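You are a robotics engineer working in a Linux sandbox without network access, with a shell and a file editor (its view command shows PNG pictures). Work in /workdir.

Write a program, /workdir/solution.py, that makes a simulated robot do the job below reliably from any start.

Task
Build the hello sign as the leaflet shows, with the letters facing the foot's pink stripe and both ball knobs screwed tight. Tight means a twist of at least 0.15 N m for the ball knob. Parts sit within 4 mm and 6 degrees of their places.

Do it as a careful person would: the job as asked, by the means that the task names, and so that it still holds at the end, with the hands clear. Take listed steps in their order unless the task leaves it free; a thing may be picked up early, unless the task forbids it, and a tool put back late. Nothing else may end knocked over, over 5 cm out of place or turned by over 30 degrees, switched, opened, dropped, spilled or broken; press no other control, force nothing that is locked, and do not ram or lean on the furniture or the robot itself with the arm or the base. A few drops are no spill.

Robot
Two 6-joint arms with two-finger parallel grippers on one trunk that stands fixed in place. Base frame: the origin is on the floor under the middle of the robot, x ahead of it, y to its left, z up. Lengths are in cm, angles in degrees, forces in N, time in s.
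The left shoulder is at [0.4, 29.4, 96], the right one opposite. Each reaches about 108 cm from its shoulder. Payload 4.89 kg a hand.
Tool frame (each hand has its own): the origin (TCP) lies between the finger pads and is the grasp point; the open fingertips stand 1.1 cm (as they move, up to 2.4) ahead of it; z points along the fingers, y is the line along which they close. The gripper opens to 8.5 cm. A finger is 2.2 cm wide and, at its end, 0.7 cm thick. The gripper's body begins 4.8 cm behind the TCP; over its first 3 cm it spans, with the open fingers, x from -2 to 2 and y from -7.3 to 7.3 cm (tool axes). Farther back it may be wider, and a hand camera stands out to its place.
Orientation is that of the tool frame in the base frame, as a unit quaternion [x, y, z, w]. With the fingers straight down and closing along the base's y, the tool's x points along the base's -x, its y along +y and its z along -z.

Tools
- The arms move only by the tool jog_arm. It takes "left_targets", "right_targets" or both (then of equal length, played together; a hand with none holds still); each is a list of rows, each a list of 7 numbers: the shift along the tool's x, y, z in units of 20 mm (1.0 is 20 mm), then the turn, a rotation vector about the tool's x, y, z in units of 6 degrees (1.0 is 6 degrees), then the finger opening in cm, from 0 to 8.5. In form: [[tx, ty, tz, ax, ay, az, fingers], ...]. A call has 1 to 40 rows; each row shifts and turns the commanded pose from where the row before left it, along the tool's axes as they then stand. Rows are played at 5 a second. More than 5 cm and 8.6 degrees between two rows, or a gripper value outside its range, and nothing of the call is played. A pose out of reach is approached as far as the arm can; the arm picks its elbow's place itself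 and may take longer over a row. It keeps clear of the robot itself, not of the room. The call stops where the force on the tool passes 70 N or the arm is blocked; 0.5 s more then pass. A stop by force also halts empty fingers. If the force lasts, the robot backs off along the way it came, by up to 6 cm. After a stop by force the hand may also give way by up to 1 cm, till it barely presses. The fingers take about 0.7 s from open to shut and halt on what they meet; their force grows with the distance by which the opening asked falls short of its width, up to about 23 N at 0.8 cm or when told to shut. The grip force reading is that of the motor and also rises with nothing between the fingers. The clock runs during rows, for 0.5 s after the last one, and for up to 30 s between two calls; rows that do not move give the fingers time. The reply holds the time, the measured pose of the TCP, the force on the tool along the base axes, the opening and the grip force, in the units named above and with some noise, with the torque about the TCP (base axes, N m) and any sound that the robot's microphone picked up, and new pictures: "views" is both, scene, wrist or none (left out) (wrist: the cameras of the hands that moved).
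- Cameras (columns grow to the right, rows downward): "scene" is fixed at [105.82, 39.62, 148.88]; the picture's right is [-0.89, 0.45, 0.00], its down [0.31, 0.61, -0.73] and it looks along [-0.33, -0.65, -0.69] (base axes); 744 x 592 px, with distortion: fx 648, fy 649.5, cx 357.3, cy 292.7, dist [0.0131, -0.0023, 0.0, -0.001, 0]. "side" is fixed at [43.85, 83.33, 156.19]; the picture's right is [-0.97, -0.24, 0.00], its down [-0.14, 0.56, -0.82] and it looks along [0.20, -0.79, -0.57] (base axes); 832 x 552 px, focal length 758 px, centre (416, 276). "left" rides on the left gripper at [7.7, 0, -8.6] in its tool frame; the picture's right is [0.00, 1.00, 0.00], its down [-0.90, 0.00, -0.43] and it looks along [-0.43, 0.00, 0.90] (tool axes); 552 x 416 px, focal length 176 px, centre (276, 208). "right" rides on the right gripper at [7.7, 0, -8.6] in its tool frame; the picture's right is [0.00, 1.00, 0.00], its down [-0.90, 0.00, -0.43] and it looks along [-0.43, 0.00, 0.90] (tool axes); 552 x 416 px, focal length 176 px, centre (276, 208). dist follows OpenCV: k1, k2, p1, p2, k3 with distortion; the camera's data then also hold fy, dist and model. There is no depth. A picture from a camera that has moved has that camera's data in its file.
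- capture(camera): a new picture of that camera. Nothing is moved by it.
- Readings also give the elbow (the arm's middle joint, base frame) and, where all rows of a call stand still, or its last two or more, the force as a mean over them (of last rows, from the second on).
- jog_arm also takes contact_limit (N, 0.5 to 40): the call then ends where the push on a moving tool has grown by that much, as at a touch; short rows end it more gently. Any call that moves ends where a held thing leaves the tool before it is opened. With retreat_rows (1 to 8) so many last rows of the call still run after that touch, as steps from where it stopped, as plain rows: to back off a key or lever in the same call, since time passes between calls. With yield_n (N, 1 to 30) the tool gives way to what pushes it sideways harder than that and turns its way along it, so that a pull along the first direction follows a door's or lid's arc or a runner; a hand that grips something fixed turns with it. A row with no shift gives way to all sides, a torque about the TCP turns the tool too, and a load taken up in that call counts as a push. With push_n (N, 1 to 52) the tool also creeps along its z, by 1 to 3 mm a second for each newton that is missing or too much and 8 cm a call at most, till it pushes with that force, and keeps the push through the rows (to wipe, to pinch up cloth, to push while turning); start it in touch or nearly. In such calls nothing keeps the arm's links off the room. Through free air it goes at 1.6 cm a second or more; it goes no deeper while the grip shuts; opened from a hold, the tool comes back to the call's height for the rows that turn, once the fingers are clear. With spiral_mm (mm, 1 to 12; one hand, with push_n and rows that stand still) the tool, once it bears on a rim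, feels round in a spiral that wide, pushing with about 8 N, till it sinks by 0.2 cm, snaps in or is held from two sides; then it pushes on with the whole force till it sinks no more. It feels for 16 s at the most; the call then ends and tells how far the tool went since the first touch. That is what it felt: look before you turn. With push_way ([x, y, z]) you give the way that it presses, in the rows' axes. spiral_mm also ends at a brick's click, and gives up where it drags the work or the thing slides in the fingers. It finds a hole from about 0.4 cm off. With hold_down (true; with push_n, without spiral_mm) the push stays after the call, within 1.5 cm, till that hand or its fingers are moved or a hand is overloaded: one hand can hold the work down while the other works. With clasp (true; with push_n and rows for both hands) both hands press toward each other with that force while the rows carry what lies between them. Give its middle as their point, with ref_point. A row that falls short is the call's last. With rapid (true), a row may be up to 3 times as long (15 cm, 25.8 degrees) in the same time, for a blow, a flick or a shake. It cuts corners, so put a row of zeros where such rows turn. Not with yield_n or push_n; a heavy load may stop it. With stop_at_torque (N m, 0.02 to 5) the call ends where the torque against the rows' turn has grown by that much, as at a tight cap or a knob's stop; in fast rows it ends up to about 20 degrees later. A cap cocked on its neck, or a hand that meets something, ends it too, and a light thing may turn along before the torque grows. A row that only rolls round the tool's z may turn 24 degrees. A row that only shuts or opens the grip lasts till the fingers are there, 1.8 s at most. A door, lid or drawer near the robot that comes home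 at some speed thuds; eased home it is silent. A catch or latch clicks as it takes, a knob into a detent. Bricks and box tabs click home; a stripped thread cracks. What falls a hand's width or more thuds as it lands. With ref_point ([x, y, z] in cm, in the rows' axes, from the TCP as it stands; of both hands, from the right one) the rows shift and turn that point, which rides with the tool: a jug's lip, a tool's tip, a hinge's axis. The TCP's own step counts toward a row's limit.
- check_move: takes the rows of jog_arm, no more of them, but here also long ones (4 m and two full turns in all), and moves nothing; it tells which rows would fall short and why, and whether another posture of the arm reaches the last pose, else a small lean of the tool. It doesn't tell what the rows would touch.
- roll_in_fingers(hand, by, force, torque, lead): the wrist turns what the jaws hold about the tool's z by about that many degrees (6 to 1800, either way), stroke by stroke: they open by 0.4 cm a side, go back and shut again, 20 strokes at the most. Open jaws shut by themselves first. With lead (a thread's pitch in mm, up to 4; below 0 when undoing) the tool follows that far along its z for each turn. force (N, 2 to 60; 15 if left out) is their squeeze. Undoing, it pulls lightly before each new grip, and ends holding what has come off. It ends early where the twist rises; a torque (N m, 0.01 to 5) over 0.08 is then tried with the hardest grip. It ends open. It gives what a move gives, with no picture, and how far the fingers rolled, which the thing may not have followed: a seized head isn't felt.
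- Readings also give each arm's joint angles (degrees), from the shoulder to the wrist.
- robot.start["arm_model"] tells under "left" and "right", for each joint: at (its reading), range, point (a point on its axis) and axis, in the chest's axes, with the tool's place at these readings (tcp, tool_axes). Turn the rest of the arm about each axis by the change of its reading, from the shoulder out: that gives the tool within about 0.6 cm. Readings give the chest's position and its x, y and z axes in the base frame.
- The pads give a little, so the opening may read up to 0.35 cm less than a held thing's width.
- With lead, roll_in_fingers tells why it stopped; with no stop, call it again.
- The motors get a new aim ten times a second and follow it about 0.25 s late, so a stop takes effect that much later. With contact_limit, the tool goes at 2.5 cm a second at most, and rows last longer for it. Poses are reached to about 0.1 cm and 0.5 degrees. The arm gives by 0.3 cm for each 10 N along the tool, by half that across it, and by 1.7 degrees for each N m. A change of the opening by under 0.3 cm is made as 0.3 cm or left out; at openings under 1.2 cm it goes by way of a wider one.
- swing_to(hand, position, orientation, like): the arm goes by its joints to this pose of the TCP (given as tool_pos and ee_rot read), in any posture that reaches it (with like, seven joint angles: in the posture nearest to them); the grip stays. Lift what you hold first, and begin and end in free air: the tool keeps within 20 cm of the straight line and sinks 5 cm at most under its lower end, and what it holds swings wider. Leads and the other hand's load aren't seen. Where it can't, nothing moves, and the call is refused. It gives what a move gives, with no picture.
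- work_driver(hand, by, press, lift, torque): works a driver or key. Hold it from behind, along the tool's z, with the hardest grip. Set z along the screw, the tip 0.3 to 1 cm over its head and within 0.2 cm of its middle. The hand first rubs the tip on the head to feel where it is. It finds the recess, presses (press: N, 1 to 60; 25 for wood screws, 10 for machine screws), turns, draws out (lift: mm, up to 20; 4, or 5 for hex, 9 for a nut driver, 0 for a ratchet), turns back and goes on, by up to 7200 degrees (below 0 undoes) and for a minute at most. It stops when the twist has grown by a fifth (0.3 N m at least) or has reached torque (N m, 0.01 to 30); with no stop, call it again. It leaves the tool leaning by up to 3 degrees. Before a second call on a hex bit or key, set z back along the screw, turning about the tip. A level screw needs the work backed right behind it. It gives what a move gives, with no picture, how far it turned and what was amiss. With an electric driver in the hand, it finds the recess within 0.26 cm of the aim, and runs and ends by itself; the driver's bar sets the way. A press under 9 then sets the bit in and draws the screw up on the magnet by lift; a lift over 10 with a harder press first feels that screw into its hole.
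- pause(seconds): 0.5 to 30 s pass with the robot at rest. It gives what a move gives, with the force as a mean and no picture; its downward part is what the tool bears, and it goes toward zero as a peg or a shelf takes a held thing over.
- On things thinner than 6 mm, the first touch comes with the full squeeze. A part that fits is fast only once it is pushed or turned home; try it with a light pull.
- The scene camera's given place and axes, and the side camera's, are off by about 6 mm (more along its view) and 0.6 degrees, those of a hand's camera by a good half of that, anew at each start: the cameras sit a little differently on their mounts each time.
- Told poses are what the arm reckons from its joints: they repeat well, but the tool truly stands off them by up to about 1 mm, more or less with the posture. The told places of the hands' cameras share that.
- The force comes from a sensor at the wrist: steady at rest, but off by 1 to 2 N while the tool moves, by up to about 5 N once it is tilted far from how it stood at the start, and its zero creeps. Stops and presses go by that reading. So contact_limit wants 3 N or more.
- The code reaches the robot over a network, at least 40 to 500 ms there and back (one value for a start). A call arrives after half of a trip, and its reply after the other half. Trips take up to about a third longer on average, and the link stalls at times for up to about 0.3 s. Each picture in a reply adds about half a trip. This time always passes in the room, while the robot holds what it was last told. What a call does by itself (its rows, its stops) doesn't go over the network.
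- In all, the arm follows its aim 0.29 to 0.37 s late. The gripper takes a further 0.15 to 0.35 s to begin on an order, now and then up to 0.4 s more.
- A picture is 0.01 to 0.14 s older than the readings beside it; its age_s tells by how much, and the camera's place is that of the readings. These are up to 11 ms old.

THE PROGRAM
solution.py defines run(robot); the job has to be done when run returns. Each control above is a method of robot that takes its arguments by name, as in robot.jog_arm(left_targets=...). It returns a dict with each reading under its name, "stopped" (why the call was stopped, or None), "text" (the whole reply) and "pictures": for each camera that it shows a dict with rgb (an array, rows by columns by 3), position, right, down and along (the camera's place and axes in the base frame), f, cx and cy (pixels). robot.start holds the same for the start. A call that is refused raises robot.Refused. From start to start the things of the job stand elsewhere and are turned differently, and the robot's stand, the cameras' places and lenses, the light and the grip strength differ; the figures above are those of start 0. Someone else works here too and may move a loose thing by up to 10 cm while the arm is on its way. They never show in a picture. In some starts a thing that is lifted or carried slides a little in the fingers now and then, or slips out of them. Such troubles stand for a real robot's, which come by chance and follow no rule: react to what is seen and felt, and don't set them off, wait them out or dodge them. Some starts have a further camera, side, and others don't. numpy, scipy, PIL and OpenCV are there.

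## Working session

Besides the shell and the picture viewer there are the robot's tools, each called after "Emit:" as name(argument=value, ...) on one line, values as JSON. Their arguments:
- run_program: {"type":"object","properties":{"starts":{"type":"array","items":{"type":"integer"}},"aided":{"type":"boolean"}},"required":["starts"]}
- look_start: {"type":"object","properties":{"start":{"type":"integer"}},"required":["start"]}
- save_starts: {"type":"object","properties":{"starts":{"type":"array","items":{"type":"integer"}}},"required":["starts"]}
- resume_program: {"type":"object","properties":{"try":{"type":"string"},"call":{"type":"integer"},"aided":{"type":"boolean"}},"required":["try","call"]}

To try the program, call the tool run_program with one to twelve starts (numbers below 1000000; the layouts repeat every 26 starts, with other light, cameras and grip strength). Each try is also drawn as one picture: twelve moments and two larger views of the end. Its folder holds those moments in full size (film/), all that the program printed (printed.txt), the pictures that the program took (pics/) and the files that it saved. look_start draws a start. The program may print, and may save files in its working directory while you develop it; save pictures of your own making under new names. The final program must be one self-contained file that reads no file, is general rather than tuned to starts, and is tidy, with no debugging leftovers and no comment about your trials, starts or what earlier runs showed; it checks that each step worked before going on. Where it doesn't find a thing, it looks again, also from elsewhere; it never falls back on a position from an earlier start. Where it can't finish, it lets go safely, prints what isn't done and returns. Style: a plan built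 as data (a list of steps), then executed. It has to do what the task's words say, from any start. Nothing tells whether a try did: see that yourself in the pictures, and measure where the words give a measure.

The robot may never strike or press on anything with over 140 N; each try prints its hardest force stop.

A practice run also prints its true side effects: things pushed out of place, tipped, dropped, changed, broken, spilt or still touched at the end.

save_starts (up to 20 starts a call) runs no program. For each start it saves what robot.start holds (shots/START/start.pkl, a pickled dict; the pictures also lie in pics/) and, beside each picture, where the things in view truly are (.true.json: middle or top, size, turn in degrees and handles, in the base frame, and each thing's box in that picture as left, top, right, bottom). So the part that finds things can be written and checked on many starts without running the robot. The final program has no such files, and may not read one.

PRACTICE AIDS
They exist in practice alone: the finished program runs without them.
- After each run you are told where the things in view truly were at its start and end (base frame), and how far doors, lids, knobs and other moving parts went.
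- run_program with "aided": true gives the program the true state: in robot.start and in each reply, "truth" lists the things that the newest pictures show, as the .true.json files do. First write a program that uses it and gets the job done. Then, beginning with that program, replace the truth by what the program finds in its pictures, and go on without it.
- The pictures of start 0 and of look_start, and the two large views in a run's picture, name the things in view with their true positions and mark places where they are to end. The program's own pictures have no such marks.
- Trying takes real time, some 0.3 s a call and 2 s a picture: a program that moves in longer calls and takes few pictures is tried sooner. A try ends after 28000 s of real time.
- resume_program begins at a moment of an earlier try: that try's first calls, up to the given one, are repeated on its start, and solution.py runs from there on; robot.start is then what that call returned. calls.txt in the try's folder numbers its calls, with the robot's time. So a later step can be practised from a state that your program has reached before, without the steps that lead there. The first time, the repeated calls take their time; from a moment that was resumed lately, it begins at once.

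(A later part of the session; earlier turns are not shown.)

```bash
cd /workdir && cat dev/f_see.py
```

```text
# ---------------------------------------------------------------- seeing

HUE_TABLE = np.array(list(HUES.values()), np.float32)
SHADE_TABLE = np.array(list(SHADES.values()), np.float32)
TINTS = np.array([turn(Z, direction)[:2, 0] * (least > 0) / (1.2 * least + 0.05) for direction, _, least, _ in HUES.values()]
                 + [(0, 0)] * len(SHADES), np.float32)
BRIGHT = COLOURS.index("bright")
ON_TABLE = (2, 2, 1e-4, 1e-3, 1e-3, 15)       # how far a pose may be off: three shifts, three turns
ANY_WAY = (2, 2, 1, 8, 8, 15)
TOPS = (1.0, 3.2, 4.0)                        # of the holder, the block and the foot, on which a part may lie
PLAIN = 14.0                                  # by this much one way of lying has to lead all others


@dataclass(eq=False)
class Thing:
    kind: Kind
    pose: np.ndarray = None
    sure: bool = False      # it is plain how it lies
    seated: bool = False    # it has been built in

    @property
    def boxes(self):
        return self.kind.boxes.at(self.pose)

    @property
    def middle(self):
        return carry(self.pose, [self.kind.middle])[0]

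    def room(self, others, enough=1.0):
        """How far it is from other boxes, up to `enough`."""
        return clearance(self.boxes.frames[None], self.boxes.halves, others, enough)[0]


@dataclass(eq=False)
class Camera:
    """How far a camera may be off its told pose, and how far it was found to be."""
    spread: tuple
    error: np.ndarray = field(default_factory=lambda: np.zeros(6))


def tone(rgb):
    """Pixel values on a scale on which a change of light is a shift."""
    return np.log((rgb + 10) / (295 - rgb))


def hue(rgb):
    return -np.diff(tone(rgb), axis=-1)


class View:
    """A picture, its camera's geometry, and the robot's parts that stood in it."""

    def __init__(self, picture, camera, robot_boxes):
        self.camera = camera
        self.robot_boxes = robot_boxes.only(robot_boxes.distances(np.array(picture["position"])) > 0.5)
        self.rgb = cv2.GaussianBlur(picture["rgb"].astype(np.float32), (0, 0), 0.5)
        axes = np.stack([picture[name] for name in ("right", "down", "along")], 1)
        self.told = pose(picture["position"], Rotation.from_matrix(axes).as_matrix())
        self.focal = np.array([picture["f"], picture.get("fy", picture["f"])])
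        self.centre = np.array([picture["cx"], picture["cy"]]) - 0.5
        self.distortion = picture.get("dist", np.zeros(5))
        self.table_hue = np.array([0.4, 0.46], np.float32)

    @property
    def frame(self):
        return twisted(self.told, self.camera.error)

    def project(self, points):
        """Pixel places and depths of points, and which of them fall into the picture."""
        local = carry(inverse(self.frame), points)
        depth = local[..., 2]
        x, y = np.moveaxis(local[..., :2] / np.maximum(depth, 1e-3)[..., None], -1, 0)
        k1, k2, p1, p2, k3 = self.distortion
        r = x * x + y * y
        gain = 1 + r * (k1 + r * (k2 + r * k3))
        pixels = self.centre + self.focal * np.stack([x * gain + 2 * p1 * x * y + p2 * (r + 2 * x * x),
                                                      y * gain + 2 * p2 * x * y + p1 * (r + 2 * y * y)], -1)
        inside = (pixels > 3).all(-1) & (pixels < np.array(self.rgb.shape[1::-1]) - 4).all(-1) & (r < 6) & (depth > 2)
        return pixels, depth, inside

    def shows(self, points, blinds):
        """Which points are in the picture with neither the robot nor one of the blinds before them."""
        shown = self.project(points)[2]
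        shown[shown] = ~Boxes.joined([self.robot_boxes, blinds]).hide(self.frame[:3, 3], points[shown])
        return shown

    def colours(self, pixels):
        """The picture's colours at a table of pixel places."""
        return cv2.remap(self.rgb, pixels.astype(np.float32), None, cv2.INTER_LINEAR, borderMode=cv2.BORDER_REPLICATE)

    def balance(self, points, blinds):
        """Takes the table's hue from points of its top."""
        pixels = self.project(points[self.shows(points, blinds)])[0]
        if len(pixels) > 30:
            rgb = self.colours(pixels[None])[0]
            hues, usable = hue(rgb), (rgb[:, 0] > 45) & (rgb[:, 0] < 250)
            for width in (0.25, 0.12, 0.08, 0.08):
                weights = usable * np.exp(-((hues - self.table_hue) ** 2).sum(1) / (2 * width ** 2))
                self.table_hue = np.float32((weights @ hues + self.table_hue) / (weights.sum() + 1))

    def evidence(self, rgb, colours):
        """How much a table of pixels speaks for the colour given for each of its rows."""
        colours = np.broadcast_to(colours, rgb.shape[:1])[:, None]
        direction, spread, least, most = np.moveaxis(HUE_TABLE[np.minimum(colours, len(HUES) - 1)], -1, 0)
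        a, b = np.moveaxis(hue(rgb) - self.table_hue, -1, 0)
        strength, off = np.hypot(a, b), (np.degrees(np.arctan2(b, a)) - direction + 180) % 360 - 180
        own = (np.clip(0.5 + (strength - least) / np.abs(least) * 1.4, 0, 1) * np.clip(0.5 + 2 * (1 - strength / most), 0, 1)
               * np.clip((rgb.max(-1) - 12) / 16, 0, 1) / (1 + np.square(np.square(off / spread))))
        channels = tone(np.dstack([rgb, rgb.min(-1)]))
        return np.where(colours < len(HUES), own, (channels * SHADE_TABLE[np.maximum(colours - len(HUES), 0)]).sum(-1))


class Outline:
    """Samples along what a view should show of a thing's outlines."""

    def __init__(self, thing, view, blinds):
        look, frame = thing.kind.look, view.frame
        eye = carry(inverse(thing.pose), frame[None, :3, 3])[0]
        rim = look.outline(eye)
        rim = rim[view.shows(carry(thing.pose, look.points[rim]), blinds)]
        patches, rays = look.patches[rim], look.points[rim] - eye
        across = np.cross(rays, look.steps[rim])
        inward = np.einsum("ni,ni->n", look.middles[patches] - eye, unit(across))
        outward = unit(across) * -np.sign(inward)[:, None] @ thing.pose[:3, :3].T
        flat = outward @ frame[:3, :2]
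        self.view, self.colours, self.patches = view, look.colours[patches], patches
        self.points = carry(thing.pose, look.points[rim])
        self.pixels, depths, _ = view.project(self.points)
        self.normals = unit(flat)
        self.gains = outward * (view.focal[0] / depths / np.linalg.norm(flat, axis=1))[:, None]
        lengths = np.linalg.norm(across, axis=1) * view.focal[0] / depths / np.linalg.norm(rays, axis=1)
        self.halves = np.abs(inward) * np.linalg.norm(self.gains, axis=1)
        self.weights = np.minimum(lengths / 3, 1) * np.clip(self.halves - 0.6, 0, 1)

    def profiles(self, offsets, moved=0):
        """The colours across each sample, and two measures of its own colour there: an absolute and a relative one."""
        rgb = self.view.colours(self.pixels[:, None] + moved + offsets[..., None] * self.normals[:, None])
        absolute, tints = self.view.evidence(rgb, self.colours), TINTS[self.colours, None]
        return rgb, np.array([absolute, np.where(tints.any(-1), (hue(rgb) * tints).sum(-1), absolute)])

    def matches(self, moved=0):
        """How well each sample parts its patch's colour from another one, from -1 to 1."""
        if not len(self.points):
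            return np.zeros(0)
        depths = np.clip(self.halves, 1, np.maximum(2, 0.25 * np.linalg.norm(self.gains, axis=1)))
        evidence = self.profiles(depths[:, None] * (-1, 1), moved)[1]
        return np.clip(evidence[..., 0] - evidence[..., 1], -1, 1).max(0)

    def edges(self, reach):
        """How far out from each sample its edge lies in the picture (pixels), and how plain that edge is."""
        stride = max(0.5, reach / 8)
        offsets = stride * np.arange(-int(reach / stride) - 4, int(reach / stride) + 5)
        rgb, evidence = self.profiles(offsets)
        slope = np.linalg.norm(rgb[:, 2:] - rgb[:, :-2], axis=-1)
        spans = np.lib.stride_tricks.sliding_window_view(evidence, 3, -1).mean(-1)
        step = np.clip(spans[..., :-6] - spans[..., 6:], 0, 1).mean(0)
        before, slope, after, offsets = slope[:, 2:-4], slope[:, 3:-3], slope[:, 4:-2], offsets[4:-4]
        contrast = slope / (slope + 0.08 * rgb[:, 4:-4].mean(-1) + 4)
        plain = step * contrast * ((slope >= before) & (slope > after))
        best = np.arange(len(plain)), (plain / (1 + (offsets / reach) ** 2)).argmax(1)
        bend = np.maximum(2 * slope[best] - before[best] - after[best], 1e-6)
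        return offsets[best[1]] + stride * np.clip((after[best] - before[best]) / bend / 2, -0.5, 0.5), plain[best]


def in_radians(spread):
    return np.r_[spread[:3], np.radians(spread[3:])]


def fit(things, views, blinds, spread, reaches=(6, 4, 2.5, 2), axes=None, cameras=()):
    """Moves things, and corrects cameras, till the outlines lie on the views' edges.

    `blinds` gives what may hide a thing. `spread` tells how far each may be off, along `axes` (a pose) if given, else
    along the base's axes at its middle.
    """
    anchors = [pose(thing.middle) if axes is None else axes for thing in things]
    held = [inverse(anchor) @ thing.pose for anchor, thing in zip(anchors, things)]
    state = np.array([np.zeros(6)] * len(things) + [camera.error for camera in cameras])
    stiffness = np.concatenate([in_radians(spread)] * len(things) + [in_radians(c.spread) for c in cameras]) ** -2.0

    def moments(frame, outline):
        gains = outline.gains @ frame[:3, :3]
        return np.hstack([gains, np.cross(carry(inverse(frame), outline.points), gains)])

    for reach in reaches:
        rows, offsets, weights = [np.zeros((0, state.size))], [[]], [[]]
        for number, thing in enumerate(things):
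            before = blinds(thing)
            for outline in (Outline(thing, view, before) for view in views):
                if len(outline.points):
                    slopes = np.zeros((len(outline.points), *state.shape))
                    slopes[:, number] = moments(anchors[number] @ pose(state[number, :3]), outline)
                    if outline.view.camera in cameras:
                        slopes[:, len(things) + cameras.index(outline.view.camera)] = -moments(outline.view.frame, outline)
                    offset, plain = outline.edges(reach)
                    rows.append(slopes.reshape(len(slopes), -1))
                    offsets.append(offset)
                    weights.append(plain * outline.weights)
        rows, offsets, weights = map(np.concatenate, (rows, offsets, weights))
        step = np.zeros(state.size)
        for width in reach * np.array([1, 0.5, 0.3, 0.25]):
            trusted = rows.T * weights / (1 + ((offsets - rows @ step) / width) ** 2) ** 2
            step = np.linalg.solve(trusted @ rows + np.diag(stiffness), trusted @ offsets - stiffness * state.ravel())
        state += step.reshape(state.shape)
        for thing, anchor, hold, twist in zip(things, anchors, held, state):
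            thing.pose = twisted(anchor, twist) @ hold
        for camera, error in zip(cameras, state[len(things):]):
            camera.error = error.copy()


def align(views, things, blinds):
    """Turns the camera of some views, by up to two degrees, so that they best bear out the things' outlines."""
    outlines = [Outline(thing, view, blinds(thing)) for thing in things for view in views]
    span = np.arange(-24.0, 25, 2)
    right, down = max(itertools.product(span, span),
                      key=lambda moved: sum(outline.weights @ outline.matches(moved) for outline in outlines))
    views[0].camera.error = views[0].camera.error + np.r_[0, 0, 0, down, -right, 0] / views[0].focal[0]


def agreement(thing, views, blinds):
    """Per patch, how much of a thing's outlines the views should show, and how much of that they bear out."""
    totals = np.zeros((2, len(thing.kind.look.colours)))
    for view in views:
        outline = Outline(thing, view, blinds)
        np.add.at(totals[0], outline.patches, outline.weights)
        np.add.at(totals[1], outline.patches, outline.weights * outline.matches())
    return totals


# ---------------------------------------------------------------- finding things

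def sample(views, points, colour, blinds):
    """For each view, the evidence for a colour at a table of points; NaN where it does not show them."""
    return np.array([np.where(view.shows(points, blinds), view.evidence(view.colours(view.project(points)[0]), colour),
                              np.nan) for view in views])


def agreed(evidence):
    """What several views make of their samples together."""
    return np.float32(np.nansum(evidence, 0) / (np.isfinite(evidence).sum(0) + 0.7))


def rises(light, least, most):
    """Summed over the views, by how much each row of their samples is brighter just after it than just before."""
    light = np.pad(light, ((0, 0), (2, 2), (0, 0)), constant_values=np.nan)
    rise = np.minimum(light[:, 3:-1], light[:, 4:]) - np.maximum(light[:, :-4], light[:, 1:-3])
    return np.nan_to_num(np.clip(rise, 0, most) - least).sum(0)


def find_table(views):
    """The table's near right corner. Its top is brighter than what lies beyond its front edge and its end."""
    span = np.arange(-130.0, 131)
    light = sample(views, grid(span, span, TABLE_TOP), BRIGHT, NOTHING).astype(np.float32)
    out, along = np.arange(25.0, 90), np.arange(-110.0, 110)
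    lines = []
    for angle in range(-70, 71):
        cells = np.float32(carry(turn(Z, angle), grid(out, along))[..., 1::-1] - span[0])
        turned = np.array([cv2.remap(one, cells, None, cv2.INTER_NEAREST, borderValue=np.nan) for one in light])
        runs = np.cumsum(rises(turned, 0.5, 1.5)[:, ::-1], 1)
        gains = (runs - np.minimum.accumulate(runs, 1))[:, ::-1]
        row = gains.max(1).argmax()
        lines.append((gains.max(), angle, out[row], gains[row]))
    _, angle, front, gains = max(lines)
    edge = shift(z=TABLE_TOP) @ turn(Z, angle) @ shift(x=front)
    for view in views:
        view.balance(carry(edge, grid(np.arange(2.0, 36), along[gains.argmax()] + np.arange(5.0, 70))), NOTHING)
    return Thing(TABLE, to_table_end(edge, along, views, 0.4 * gains))


def to_table_end(edge, ends, views, bonus=0.0):
    """Slides a pose along the table's front edge to where the table ends."""
    points = carry(edge, grid(np.arange(1.0, 45), ends).swapaxes(0, 1))
    rise = sum(rises(sample(views, points, colour, NOTHING), 0.03, 0.5) for colour in (BRIGHT, TABLE.look.colour))
    return edge @ shift(y=ends[(rise.sum(1) + bonus).argmax()])


def guesses(kind, views, table, blinds, count=3, cell=0.5):
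    """Poses in which a kind of thing best covers its colour, as the views agree on it; the likeliest first."""
    xs, ys = np.arange(-3, 60, cell), np.arange(-3, 90, cell)
    span = cell * np.arange(-1, 1.001, 1 / int(np.abs(kind.boxes.corners()).max() / cell + 5))
    span *= len(span) // 2
    beside = np.max([top * (blinds.distances(carry(table, grid(xs, ys, top - 0.1))).min(-1) == 0) for top in TOPS], 0)
    beside = cv2.dilate(beside, np.ones((7, 7)))
    found = []
    for lie, floor in itertools.product(kind.lies, (0 * beside, beside)):
        middle = Thing(kind, lie).middle
        if floor.any() and (kind not in PARTS or kind.boxes.at(lie).corners()[:, 2].min() > 0.3):
            continue
        level = agreed(sample(views, carry(table, grid(xs, ys, floor + middle[2])), kind.look.colour, blinds))
        turned = turn(Z, np.arange(0, 180, 6))
        turned = turned @ shift(-middle[0], -middle[1]) @ lie
        scores = []
        for frame in turned:
            away = kind.boxes.at(frame).distances(grid(span, span, middle[2])).min(-1)
            inside, ring = away < 0.05, (away > 0.4) & (away < 1.4)
            kernel = np.float32(inside / inside.sum() - 0.7 * ring / ring.sum())
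            scores.append(cv2.filter2D(level, -1, kernel, borderType=cv2.BORDER_CONSTANT))
        best, which = np.max(scores, 0) * (floor >= floor.any()), np.argmax(scores, 0)
        for _ in range(count):
            i, j = np.unravel_index(best.argmax(), best.shape)
            found.append((best[i, j], table @ shift(xs[i], ys[j], floor[i, j]) @ turned[which[i, j]]))
            best[np.hypot(xs[:, None] - xs[i], ys - ys[j]) < 3] = -1
    found.sort(key=lambda pair: -pair[0])
    return [frame for score, frame in found if score > max(0.55 * found[0][0], 0.08)]


def merit(thing, views, blinds):
    expected, borne = agreement(thing, views, blinds).sum(1)
    return borne - 0.35 * expected


def likeness(thing, views, blinds):
    """How much of a thing's outlines the views should show, and which share of that they bear out."""
    expected, borne = agreement(thing, views, blinds).sum(1)
    return expected, borne / (expected + 1)


def find_leaflet(views, table):
    """The leaflet on its stand, at the back of the table's end."""
    tries = [Thing(LEAFLET, table @ shift(x, 27)) for x in (36, 39, 42, 45)]
    for leaflet in tries:
        fit([leaflet], views, lambda _: NOTHING, (5, 0.1, 0.002, 0.02, 0.02, 8), (16, 10, 6, 4))
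        ys = np.arange(-36.0, 36.1, 0.5)
        board = np.insert(grid(ys, np.arange(0.5, 20))[..., :2], 0, 0, -1)
        white = sample(views, carry(leaflet.pose @ BOARD, board), LEAFLET.look.colour, NOTHING)
        white = np.nansum(white, (0, 2)) / (np.isfinite(white).sum((0, 2)) + 1)
        window = np.r_[[-1] * 4, [1] * 4, [0.05] * 77, [1] * 4, [-1] * 4]
        leaflet.pose = leaflet.pose @ shift(y=ys[np.convolve(white, window, "valid").argmax() + len(window) // 2])
        fit([leaflet], views, lambda _: NOTHING, ON_TABLE, (8, 5, 3))
    return max(tries, key=lambda leaflet: merit(leaflet, views, NOTHING))


def sharpest(views, thing, blinds, count=6):
    """The views that show most of a thing."""
    return sorted(views, key=lambda view: -Outline(thing, view, blinds).weights.sum())[:count]


def differ(kind, a, b):
    return min(apart(a @ like, b)[1] for like in kind.alike) > 45


def ways(thing, views, blinds):
    """The thing in each turn that has the same outline, with its merit; the likeliest first."""
    twins = [Thing(thing.kind, thing.pose @ twin) for twin in thing.kind.twins]
    on_its_head = [thing.kind in TILES and twin.pose[2, 2] < -0.5 for twin in twins]
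    merits = [merit(twin, views, blinds) - 1.5 * PLAIN * odd for twin, odd in zip(twins, on_its_head)]
    return sorted(zip(merits, twins), key=lambda pair: -pair[0])


def overlaps(thing, others):
    """Whether much of a thing would be inside of others."""
    body = thing.boxes.only([0])
    return (others.distances(body.grown(-0.4 * body.halves).corners()).min(1, initial=1) < 0.05).mean() > 0.2


def tumbled(kind, near, views, blinds):
    """The pose near a place, in any turn, in which a kind of thing best covers its colours as the views agree on them."""
    random, body = np.random.default_rng(3), kind.boxes.at(pose(-kind.middle))
    cell = (np.abs(body.corners()).max() + 5) / 22
    corner = np.r_[near[:2] - 22 * cell, TABLE_TOP]
    cells = corner + cell * np.indices((45, 45, 30)).reshape(3, 45, -1).transpose(1, 2, 0)
    levels = {colour: agreed(sample(views, cells, colour, blinds)).reshape(45, 45, 30) for colour in kind.box_colours}
    inner = carry(body.frames, random.uniform(-1, 1, (len(body.frames), 30, 3)) * body.grown(-0.25).halves[:, None])
    outer = random.uniform(-1, 1, (400, 3)) * (body.halves[0] + 1.3)
    outer = outer[body.distances(outer).min(1) > 0.6][:40]
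    shares = [1, 1 if kind in TULIPS else 0.3][:len(inner)]

    def cover(frames, points, colour):
        places = (carry(frames, points) - corner) / cell
        return map_coordinates(levels[colour], np.moveaxis(places, -1, 0), order=1).mean(-1)

    chances = levels[kind.look.colour].ravel().astype(float) ** 4 + 1e-12
    frames = pose(random.choice(cells.reshape(-1, 3), 15000, p=chances / chances.sum()),
                  Rotation.random(15000, random).as_matrix())
    for spread in np.geomspace(1, 0.1, 8):
        scores = sum(share * cover(frames, *box) for share, *box in zip(shares, inner, kind.box_colours))
        frames = frames[np.argsort(0.7 * cover(frames, outer, kind.look.colour) - scores)[:60]]
        steps = spread * random.normal(0, 1, (2, 20, 60, 3))
        steps = pose(cell * steps[0], Rotation.from_rotvec(0.15 * steps[1].reshape(-1, 3)).as_matrix().reshape(20, 60, 3, 3))
        frames = np.concatenate([frames, *(frames @ steps)])
    return frames[0] @ pose(-kind.middle)


def can_rest(thing, others):
    """Whether a thing is neither sunk into the table or into others, nor afloat."""
    corners = thing.boxes.only([0]).corners()
    lowest = min(Thing(thing.kind, lie).middle[2] for lie in thing.kind.lies)
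    return (corners[:, 2].min() > TABLE_TOP - 0.6 and others.grown(-0.4).distances(corners).min() > 0
            and (thing.middle[2] < TABLE_TOP + lowest + 0.6 or thing.room(others) < 0.8))


def settle(kind, frames, views, blinds, spread):
    """The ways in which a thing may lie near some poses, with their merits; the likeliest first."""
    found = []
    for frame in frames:
        for reaches in ((8, 5, 4), (4, 3, 2)):
            thing = Thing(kind, frame)
            fit([thing], views, lambda _: blinds, spread, reaches)
            ranked = [(score, twin) for score, twin in ways(thing, views, blinds)
                      if spread is ANY_WAY or np.allclose(abs(twin.pose[2]), abs(thing.pose[2]), atol=0.05)]
            frame = ranked[0][1].pose
        found += ranked
    return sorted(found, key=lambda way: -way[0])


def or_leaning(level, views, blinds):
    """The ways in which a part may lean if the views clearly speak for that, else the level ones given."""
    best, thing = level[0]
    kind, (expected, share) = thing.kind, likeness(thing, views, blinds)
    alone = thing.room(blinds) > 0.3 or kind is KNOB or kind in (HEART, *TULIPS) and thing.pose[2, 2] > 0.999
    if kind not in PARTS or alone and share > 0.85:
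        return level
    starts = [thing.pose, tumbled(kind, thing.middle, views, blinds)]
    if kind in (POST, RAIL):
        starts += list(starts[1] @ turn(np.eye(3)[kind.boxes.halves[0].argmax()], [45, 90, 135]))
    leaning = [way for way in settle(kind, starts, views, blinds, ANY_WAY) if can_rest(way[1], blinds)]
    return leaning if leaning and leaning[0][0] > best + (0.2 if alone else 0.05) * (abs(best) + expected / 2) else level


def find(kind, views, table, blinds, hints=()):
    """The thing of a kind that the views bear out best, or None; and by how much its turn leads any other."""
    def credit(ranked):
        return 0 if overlaps(ranked[0][1], blinds) else likeness(ranked[0][1], views, blinds)[1]

    frames, level, found = [*hints, *guesses(kind, views, table, blinds)], [], []
    while frames and not (level and credit(level[-1]) > 0.7):
        spot = Thing(kind, frames[0])
        here = np.array([np.linalg.norm((Thing(kind, frame).middle - spot.middle)[:2]) < 2.5 for frame in frames])
        level.append(settle(kind, itertools.compress(frames, here), sharpest(views, spot, blinds), blinds, ON_TABLE))
        frames = list(itertools.compress(frames, ~here))
    for ranked in sorted(level, key=credit, reverse=True)[:4]:
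        found.append(or_leaning(ranked, sharpest(views, ranked[0][1], blinds), blinds))
        if credit(found[-1]) > 0.7:
            break
    ranked = max(found, key=credit, default=None)
    if not ranked or credit(ranked) < 0.25:
        return None, 0
    best, thing = ranked[0]
    lead = best - max((score for score, other in ranked if differ(kind, thing.pose, other.pose)), default=0)
    return thing, lead * (credit(ranked) > 0.45)
```

```bash
cd /workdir && cat dev/h_eyes.py dev/g_bench.py
```

```text
# ---------------------------------------------------------------- looking

SURVEY = [(18, 42), (12, 22), (28, 22), (30, 44), (28, 64), (10, 64), (8, 42), (10, 12), (20, 36)]
NEAR, FAR = 16.0, 30.0      # distances of the hand's camera


def camera_for(name):
    return Camera((0.6, 0.6, 1.0, 0.6, 0.6, 0.6) if name == "scene" else (0.4, 0.4, 0.5, 0.4, 0.4, 0.4))


def first_views(robot, arms):
    boxes = Boxes.joined(arm.boxes for arm in arms)
    return [View(robot.start["pictures"][name], camera_for(name), boxes) for name in ("scene", "left", "right")]


class Eyes:
    """Keeps the bench up to date through the scene camera and the working hand's camera."""

    def __init__(self, mover):
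        self.mover, self.arm, self.bench = mover, mover.arm, mover.bench
        self.cameras = {name: camera_for(name) for name in (self.arm.side, "scene")}
        self.views = []     # the views since anything was last moved
        self.alarms = collections.Counter()     # by thing: how often it was doubted since it last moved
        self.random = np.random.default_rng(2)

    def capture(self, name=None):
        name = name or self.arm.side
        picture = self.arm.robot.capture(camera=name)["pictures"][name]
        view = View(picture, self.cameras[name], Boxes.joined([self.arm.boxes, self.bench.idle_arm]))
        view.balance(carry(self.bench.table.pose, grid(np.arange(2.0, 38), np.arange(4.0, 82))), self.bench.blinds())
        self.views.append(view)
        return view

    def viewpoints(self, mark, distance, blinds, face, count=2000):
        """Postures that show a place; first those from a new side, and those that show a face or else its back."""
        draw, outward = self.random.uniform, unit((mark - self.arm.linkage.base) * (1, 1, 0))
        cameras = (turn(np.cross(outward, Z), draw(-10, 45, count)) @ turn(outward, draw(-25, 25, count))
                   @ turn(Z, draw(0, 360, count)) @ turn(X, 180) @ CAMERA_IN_TOOL)
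        rays = unit(np.stack([draw(-0.6, 0.6, count), draw(-0.55, 0.05, count), np.ones(count)], 1))
        sights, ranges = -np.einsum("nij,nj->ni", cameras[:, :3, :3], rays), distance * draw(0.95, 1.6, count)
        cameras[:, :3, 3] = mark + ranges[:, None] * sights
        joints, reached = self.arm.linkage.solve(cameras @ inverse(CAMERA_IN_TOOL))
        fine = reached & (sights[:, 2] > 0.45) & ~blinds.hide(mark, cameras[:, :3, 3])
        novelty = np.ones(count)
        for frame in (view.frame for view in self.views):
            if np.linalg.norm(frame[:3, 3] - mark) < 1.7 * distance:
                changes = np.hstack([sights - unit(frame[:3, 3] - mark), 0.3 * (cameras[:, :3, 0] - frame[:3, 0])])
                novelty = np.minimum(novelty, np.linalg.norm(changes, axis=1))
        worth = (novelty - 1.2 * ranges / distance - 1.5 * (sights[:, 2] - 0.72) ** 2 - 0.2 * self.mover.planner.strain(joints)
                 - np.linalg.norm((joints - self.arm.joints) * JOINT_SWEEP, axis=1) / 400
                 + np.maximum(1.6 * sights @ face, -1.2 * sights @ face))
        joints = joints[fine][np.argsort(-worth[fine])]
        return joints[self.mover.planner.slack(joints, self.arm.gap, self.bench.obstacles(), enough=2.5) > 2.4] \
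            if len(joints) else joints

    def look(self, mark, distance, thing=None, face=(0, 0, 0)):
        """Takes a picture of a place from a new side."""
        blinds = self.bench.blinds(thing).grown(-0.3)
        if self.arm.gap < 2.5 and not self.mover.part and self.mover.planner.slack(self.arm.joints[None], 4, blinds)[0] > 0.5:
            self.arm.grip(4)
        for farther in (1, 1.6):
            if any(self.mover.go(joints) for joints in self.viewpoints(mark, farther * distance, blinds, face)[:4]):
                break
        return self.capture()

    def look_at(self, thing, distance):
        return self.look(carry(thing.pose, [thing.kind.telltale])[0], distance, thing, thing.pose[:3, :3] @ thing.kind.face)

    def survey(self):
        """Looks over the whole table, finds every thing, and works out how far the cameras are off."""
        bench = self.bench
        bench.things, bench.unknown, self.views = [], UNSURVEYED, []
        for number, place in enumerate(SURVEY):
            self.look(bench.place(*place), FAR)
            if number % 4 == 0:
                self.capture("scene")
        bench.table.pose = to_table_end(bench.table.pose, np.arange(-14, 10, 0.5), self.views)
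        bench.things.append(find_leaflet(self.views, bench.table.pose))
        overviews = [view for view in self.views if view.camera is self.cameras["scene"]]
        self.views = [view for view in self.views if view not in overviews]
        self.add(Thing(FOOT))
        self.calibrate((8, 6, 4, 3, 2))
        align(overviews, [bench.table, *bench.things], bench.blinds)
        self.views += overviews
        self.calibrate((5, 4, 3, 2, 2))
        self.search(bench.things[-1])
        for kind in (*TULIPS, BLOCK, HOLDER, HEART, *TILES, TILE_L, POST, POST, RAIL, KNOB, KNOB):
            thing = Thing(kind)
            if kind is BLOCK:
                red, purple = (bench.of(tulip)[0].pose[:3, 3] for tulip in (RED_TULIP, PURPLE_TULIP))
                thing.pose = pose((red + purple) / 2 - 0.6 * Z) @ turn(Z, heading(red - purple))
            self.add(thing)
        self.calibrate((3, 2, 2))
        bench.unknown = NOTHING

    def add(self, thing):
        self.search(thing)
        self.bench.things.append(thing)

    def calibrate(self, reaches):
        fit([self.bench.table, *self.bench.things], self.views, self.bench.blinds, ON_TABLE, reaches,
            cameras=list(self.cameras.values()))

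    def spot(self, thing):
        """Looks for a thing in the views at hand, and tells whether it is in them."""
        hints = [] if thing.pose is None else [thing.pose]
        found, lead = find(thing.kind, self.views, self.bench.table.pose, self.bench.blinds(thing), hints)
        if found:
            self.bench.relocate(thing, found.pose)
            thing.sure = lead > PLAIN
        return bool(found)

    def search(self, thing):
        """Looks at further places of the table till a thing is found."""
        for place in SURVEY:
            if len(self.views) > 1 and self.spot(thing):
                return
            self.look(self.bench.place(*place), FAR)
            self.capture("scene")
        raise Trouble(f"the {thing.kind.name} is nowhere to be seen")

    def examine(self, thing):
        """Looks at a thing from near, and from further sides, till it is plain where and how it lies."""
        for _ in range(6 if thing.kind is POST else 4):
            self.look_at(thing, NEAR)
            if len(self.views) < 2:
                self.capture("scene")
            believed = thing.middle
            self.search(thing)
            moved = np.linalg.norm(thing.middle - believed)
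            self.alarms[thing] *= moved < 1
            if thing.sure and moved < 4:
                break
        thing.sure = True

    def doubt(self, thing, views):
        """Has a thing examined anew, unless that has twice been for nothing."""
        self.alarms[thing] += 1
        if self.alarms[thing] <= 2:
            thing.sure, self.views = False, list(views)

    def refit(self, thing, views, spread, axes=None, reaches=(6, 4, 2.5, 2), least=0.3):
        """Corrects a thing's pose by a little. Tells whether the views bear it out, or None if they hardly show it."""
        blinds, moved = self.bench.blinds(thing), Thing(thing.kind, thing.pose)
        fit([moved], views, lambda _: blinds, spread, reaches, axes)
        expected, share = likeness(moved, views, blinds)
        if expected < 12:
            return None
        best, twin = ways(moved, views, blinds)[0]
        turned = differ(thing.kind, twin.pose, moved.pose) and best > merit(moved, views, blinds) + PLAIN
        if share > least or turned:
            self.bench.relocate(thing, twin.pose if turned else moved.pose)
        return bool(share > least and not turned)

    def glance(self):
        """Takes a picture with each camera, and doubts every thing that they should show but do not."""
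        views = [self.capture(), self.capture("scene")]
        for thing in self.bench.things:
            if thing.kind is not LEAFLET and thing is not self.mover.part and not thing.seated:
                expected, share = likeness(thing, views, self.bench.blinds(thing))
                if expected > 15 and share < 0.12:
                    self.doubt(thing, views)
        return views

    def catch_up(self):
        """Examines every thing that is in doubt."""
        for thing in self.bench.things:
            if not thing.sure and thing.kind is not LEAFLET:
                self.examine(thing)

    def confirm(self, part, spread):
        """Tells whether a part is where it is believed to be, looking from further sides if need be."""
        self.views, believed = [], part.pose
        for distance in (NEAR, NEAR, FAR):
            part.pose = believed
            self.look_at(part, distance)
            if self.refit(part, self.views, spread):
                return True
        return False


# ---------------------------------------------------------------- the bench

ROOM = Boxes.spanning(                  # in the table's frame:
    (-150, 100, -20, -1.3, -74, 120),   # the wall at its end,
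    (62, 140, -20, 200, 0, 200),        # what lies behind it,
    (6, 34, 85, 160, 0, 8),             # another kit
    (39, 62, 74, 120, 0, 28))           # and that kit's leaflet
WORK_MIDDLE = (20, 40)
UNSURVEYED = Boxes.spanning((-150, 100, -20, 7, -74, 120), (-2, 62, -20, 200, 0, 17), (36, 62, -20, 200, 0, 28))


class Bench:
    """What is known of the table and of the things on it."""

    def __init__(self, table):
        self.table, self.things = table, []
        self.unknown, self.idle_arm = UNSURVEYED, NOTHING

    def place(self, x, y, z=0.0):
        return carry(self.table.pose, [(x, y, z)])[0]

    def of(self, kind):
        return [thing for thing in self.things if thing.kind is kind]

    def loose(self):
        """The parts that are still to be built in."""
        return [thing for thing in self.things if thing.kind in PARTS and not thing.seated]

    def relocate(self, thing, frame):
        """Notes a thing's new pose. What is built into the foot goes along with it."""
        for part in self.things if thing in self.of(FOOT) else ():
            if part.seated:
                part.pose = frame @ inverse(thing.pose) @ part.pose
        thing.pose = frame

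    def blinds(self, *without):
        """All that stands on the table or round it."""
        return Boxes.joined([ROOM.at(self.table.pose), *(thing.boxes for thing in self.things if thing not in without)])

    def obstacles(self, *without):
        return Boxes.joined([self.table.boxes, self.unknown.at(self.table.pose), self.idle_arm, self.blinds(*without)])

    def stance(self, part):
        """Where a part is, what it is plugged into, and how far it has to rise to come free of what is round it."""
        rises, boxes = np.arange(1.0, 26, 0.5), part.boxes
        room = clearance(shift(z=rises)[:, None] @ boxes.frames, boxes.halves, self.blinds(part), 1)
        hosts = [thing for thing in self.of(FOOT) + self.of(BLOCK) if thing is not part and part.pose[2, 2] > 0.98
                 and thing.boxes.grown(-0.4).distances(part.pose[:3, 3]).min() == 0]
        return Stance(part.pose, rises[(room > 0.4).argmax()], host=next(iter(hosts), None))

    def free_shifts(self, part, *without):
        """The ways in which a part can slide over the table without meeting anything or nearing the edge."""
        ways = (self.table.pose @ turn(Z, np.arange(0, 360, 22.5)))[:, :3, 0]
        shifts = np.vstack([length * ways for length in (2.5, 5, 8, 12)])
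        boxes, others = part.boxes.grown(-0.15), self.blinds(part, *without)
        rooms = np.array([clearance(pose(share * shifts)[:, None] @ boxes.frames, boxes.halves, others, 0.6)
                          for share in np.linspace(0, 1, 7)])
        inward = shifts @ self.table.pose[:3, 0]
        spare = (part.middle - self.table.pose[:3, 3]) @ self.table.pose[:3, 0] - 6
        return shifts[(rooms >= rooms[0] - 0.02).all(0) & (rooms[-1] > 0) & (inward > -max(spare, 0.5))]

    def stopovers(self, kind, others, base, count=8):
        """For each way in which a part can rest, stances on the roomiest places within easy reach of an arm's base."""
        places = grid(np.arange(6.0, 38, 2), np.arange(12.0, 80, 2)).reshape(-1, 3)
        far = np.linalg.norm(carry(self.table.pose, places) - base, axis=1)
        liking = -np.maximum([16 - places[:, 0], 22 - places[:, 1], places[:, 1] - 66, far - 82], 0).T @ (0.5, 0.2, 0.3, 0.25)
        stances = []
        for rest in kind.rests:
            round_and_upright = len(kind.alike) > 2 and rest[2, 2] > 0.9
            shaky = 20 * (Thing(kind, rest).middle[2] > 5)
            for angle in range(0, 1 if round_and_upright else 360, 30):
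                poses = pose(places) @ turn(Z, angle) @ rest
                on_table = carry(poses, kind.boxes.corners())[..., 0].min(1) > 4
                room = clearance((self.table.pose @ poses)[:, None] @ kind.boxes.frames, kind.boxes.halves, others, 6)
                worth = np.where(on_table & (room > 1.2), room + liking, -np.inf)
                for _ in range(3 * count if round_and_upright else count):
                    n = worth.argmax()
                    if np.isfinite(worth[n]):
                        stances.append(Stance(self.table.pose @ poses[n], cost=0.15 * (6 - worth[n]) + shaky))
                        worth[np.linalg.norm(places - places[n], axis=1) < 7] = -np.inf
        return stances


class Mover:
    """Moves an arm, and what it holds, clear of what is on the bench."""

    def __init__(self, arm, bench):
        self.arm, self.bench, self.planner = arm, bench, Planner(arm.linkage)
        self.part = self.hold = self.width = None   # what the fingers hold, its pose in the tool's frame, its width

    def go(self, joints):
        """Goes to a posture if there is a free way. A part is carried above the table only."""
        load = allowed = None
        if self.part:
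            load, to_table = self.part.kind.boxes.at(self.hold), inverse(self.bench.table.pose)
            edge = min((to_table @ self.arm.linkage.tool([self.arm.joints, joints]))[:, 0, 3].min() - 1, 7)
            allowed = lambda tools: (to_table @ tools)[:, 0, 3] > edge
        way = self.planner.path(self.arm.joints, joints, self.arm.gap, self.bench.obstacles(self.part), load, allowed)
        if way is not None:
            self.arm.follow(way)
        return way is not None

    def travel(self, tool):
        joints, reached = self.arm.linkage.solve(tool)
        return reached and self.go(joints)

    def approach(self, tool, opening):
        """Goes to where the straight way in to a pose begins, if there is a free way."""
        self.arm.grip(opening)
        return self.travel(tool @ shift(z=-RUN_IN))

    def park(self):
        """Folds the arm back, as far from the middle of the work as the room lets it."""
        postures = np.array([(swing, -40, 120, 80, 90, self.arm.joints[5]) for swing in range(-30, 61, 10)], float)
        room = self.planner.slack(postures, self.arm.gap, self.bench.obstacles(), enough=5)
        away = np.linalg.norm(self.arm.linkage.tool(postures)[:, :3, 3] - self.bench.place(*WORK_MIDDLE), axis=1)
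        return any(self.go(postures[n]) for n in np.argsort(-10 * room - np.minimum(away, 70))[:3])

    def take(self, part, move, source, anyhow=False):
        """Goes straight in with open fingers and shuts them on a part. `anyhow` keeps hold of one that sits askew."""
        grasps = part.kind.grasps
        tool, width = source @ grasps.tools[move.grasp], grasps.widths[move.grasp]
        if self.arm.line(tool, contact_limit=8):
            raise Trouble(f"the fingers met something on the way to the {part.kind.name}")
        self.part, self.hold, self.width, part.pose = part, inverse(tool) @ source, width, source
        self.arm.grip(0, **({"yield_n": 10} if move.wider else {}))
        self.width, off = self.arm.gap, abs(self.arm.gap - width)
        if off > (0.7 if part.kind is KNOB and not move.last else 0.27):
            if not anyhow or off > 0.3 * width:
                self.width = max(width, self.arm.gap)
                self.release()
            raise Trouble(f"the {part.kind.name} is not in the fingers as it should be")

    @property
    def holding(self):
        return self.part is not None and self.arm.gap > self.width - max(0.3, 0.22 * self.width)

    def check_hold(self):
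        if not self.holding:
            raise Trouble(f"the {self.part.kind.name} has left the fingers")

    def tool_for(self, part_pose):
        return part_pose @ inverse(self.hold)

    def lift(self, height):
        self.arm.line(shift(z=height) @ self.arm.tool)

    def lower(self, part_pose, stride, limit):
        """Brings the held part straight to a pose, or till it touches. Tells by how much it stays above that pose."""
        goal = self.tool_for(part_pose)
        self.arm.line(goal, stride, contact_limit=limit)
        self.check_hold()
        return self.arm.tool[2, 3] - goal[2, 3]

    def feel_in(self, mouth, probe, hops, count, push):
        """Lets the held part down at places round a mouth, and from then on round any where it sinks deeper.

        Gives the pose at which it went in, or None.
        """
        sight = heading((mouth - self.arm.tool @ CAMERA_IN_TOOL)[:3, 3])
        centre, least, tried, raised = np.zeros(3), np.inf, [], []
        for _ in range(count):
            tried.append(next(hop for hop in centre + hops
                              if all(np.linalg.norm((hop - old) * (1, 1, 0.08)) > 0.1 for old in tried)))
            along, across, angle = tried[-1]
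            aim = pose(mouth[:3, 3]) @ turn(Z, sight) @ shift(along, across) @ turn(Z, angle - sight) @ pose(axes=mouth[:3, :3])
            above = self.tool_for(shift(z=0.6) @ aim)
            self.arm.jog([*raised, *between([self.arm.tool, *raised][-1], above, 2)])
            short = self.lower(shift(z=-probe) @ aim, 0.15, push)
            if short < 0.55 * probe:
                return aim
            if short < least - 0.08:
                centre, least = tried[-1], short
            raised = [shift(z=probe - short + 0.6) @ self.arm.tool]
        self.arm.jog(raised)
        return None

    def set_down(self, part_pose):
        """Lets the held part down and go. Tells whether it came to rest at the height expected."""
        short = self.lower(shift(z=-0.2) @ part_pose, 0.3, 3.5)
        if short > 3.5:
            raise Trouble(f"something is in the way under the {self.part.kind.name}")
        self.part.pose = part_pose
        self.release()
        return short < 0.8

    def drag(self, tool, stroke):
        """Presses the shut fingers on a part and slides it over the table."""
        self.arm.line(shift(z=0.7) @ tool, contact_limit=8)
        if self.arm.line(shift(z=-0.7) @ tool, 0.15, contact_limit=3):
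            start = self.arm.tool
            way = between(start, pose(stroke) @ start, int(np.linalg.norm(stroke) / 0.4) + 2)
            self.arm.jog([start] * 5 + list(way), push_n=7, push_way=(-start[2, :3]).tolist())
        self.lift(1)
        self.arm.line(self.arm.tool @ shift(z=-RUN_IN / 2))

    def let_go(self):
        """Lowers what is held till it rests on something, and opens the fingers."""
        if self.holding:
            lowest = self.part.kind.boxes.at(self.arm.tool @ self.hold).corners()[:, 2].min()
            self.arm.line(shift(z=TABLE_TOP - 0.3 - lowest) @ self.arm.tool, 0.5, contact_limit=4)
            self.release()

    def release(self):
        """Opens the fingers and draws them back."""
        self.arm.grip(self.width + PLAY)
        self.part = None
        self.arm.line(self.arm.tool @ shift(z=-RUN_IN))
```

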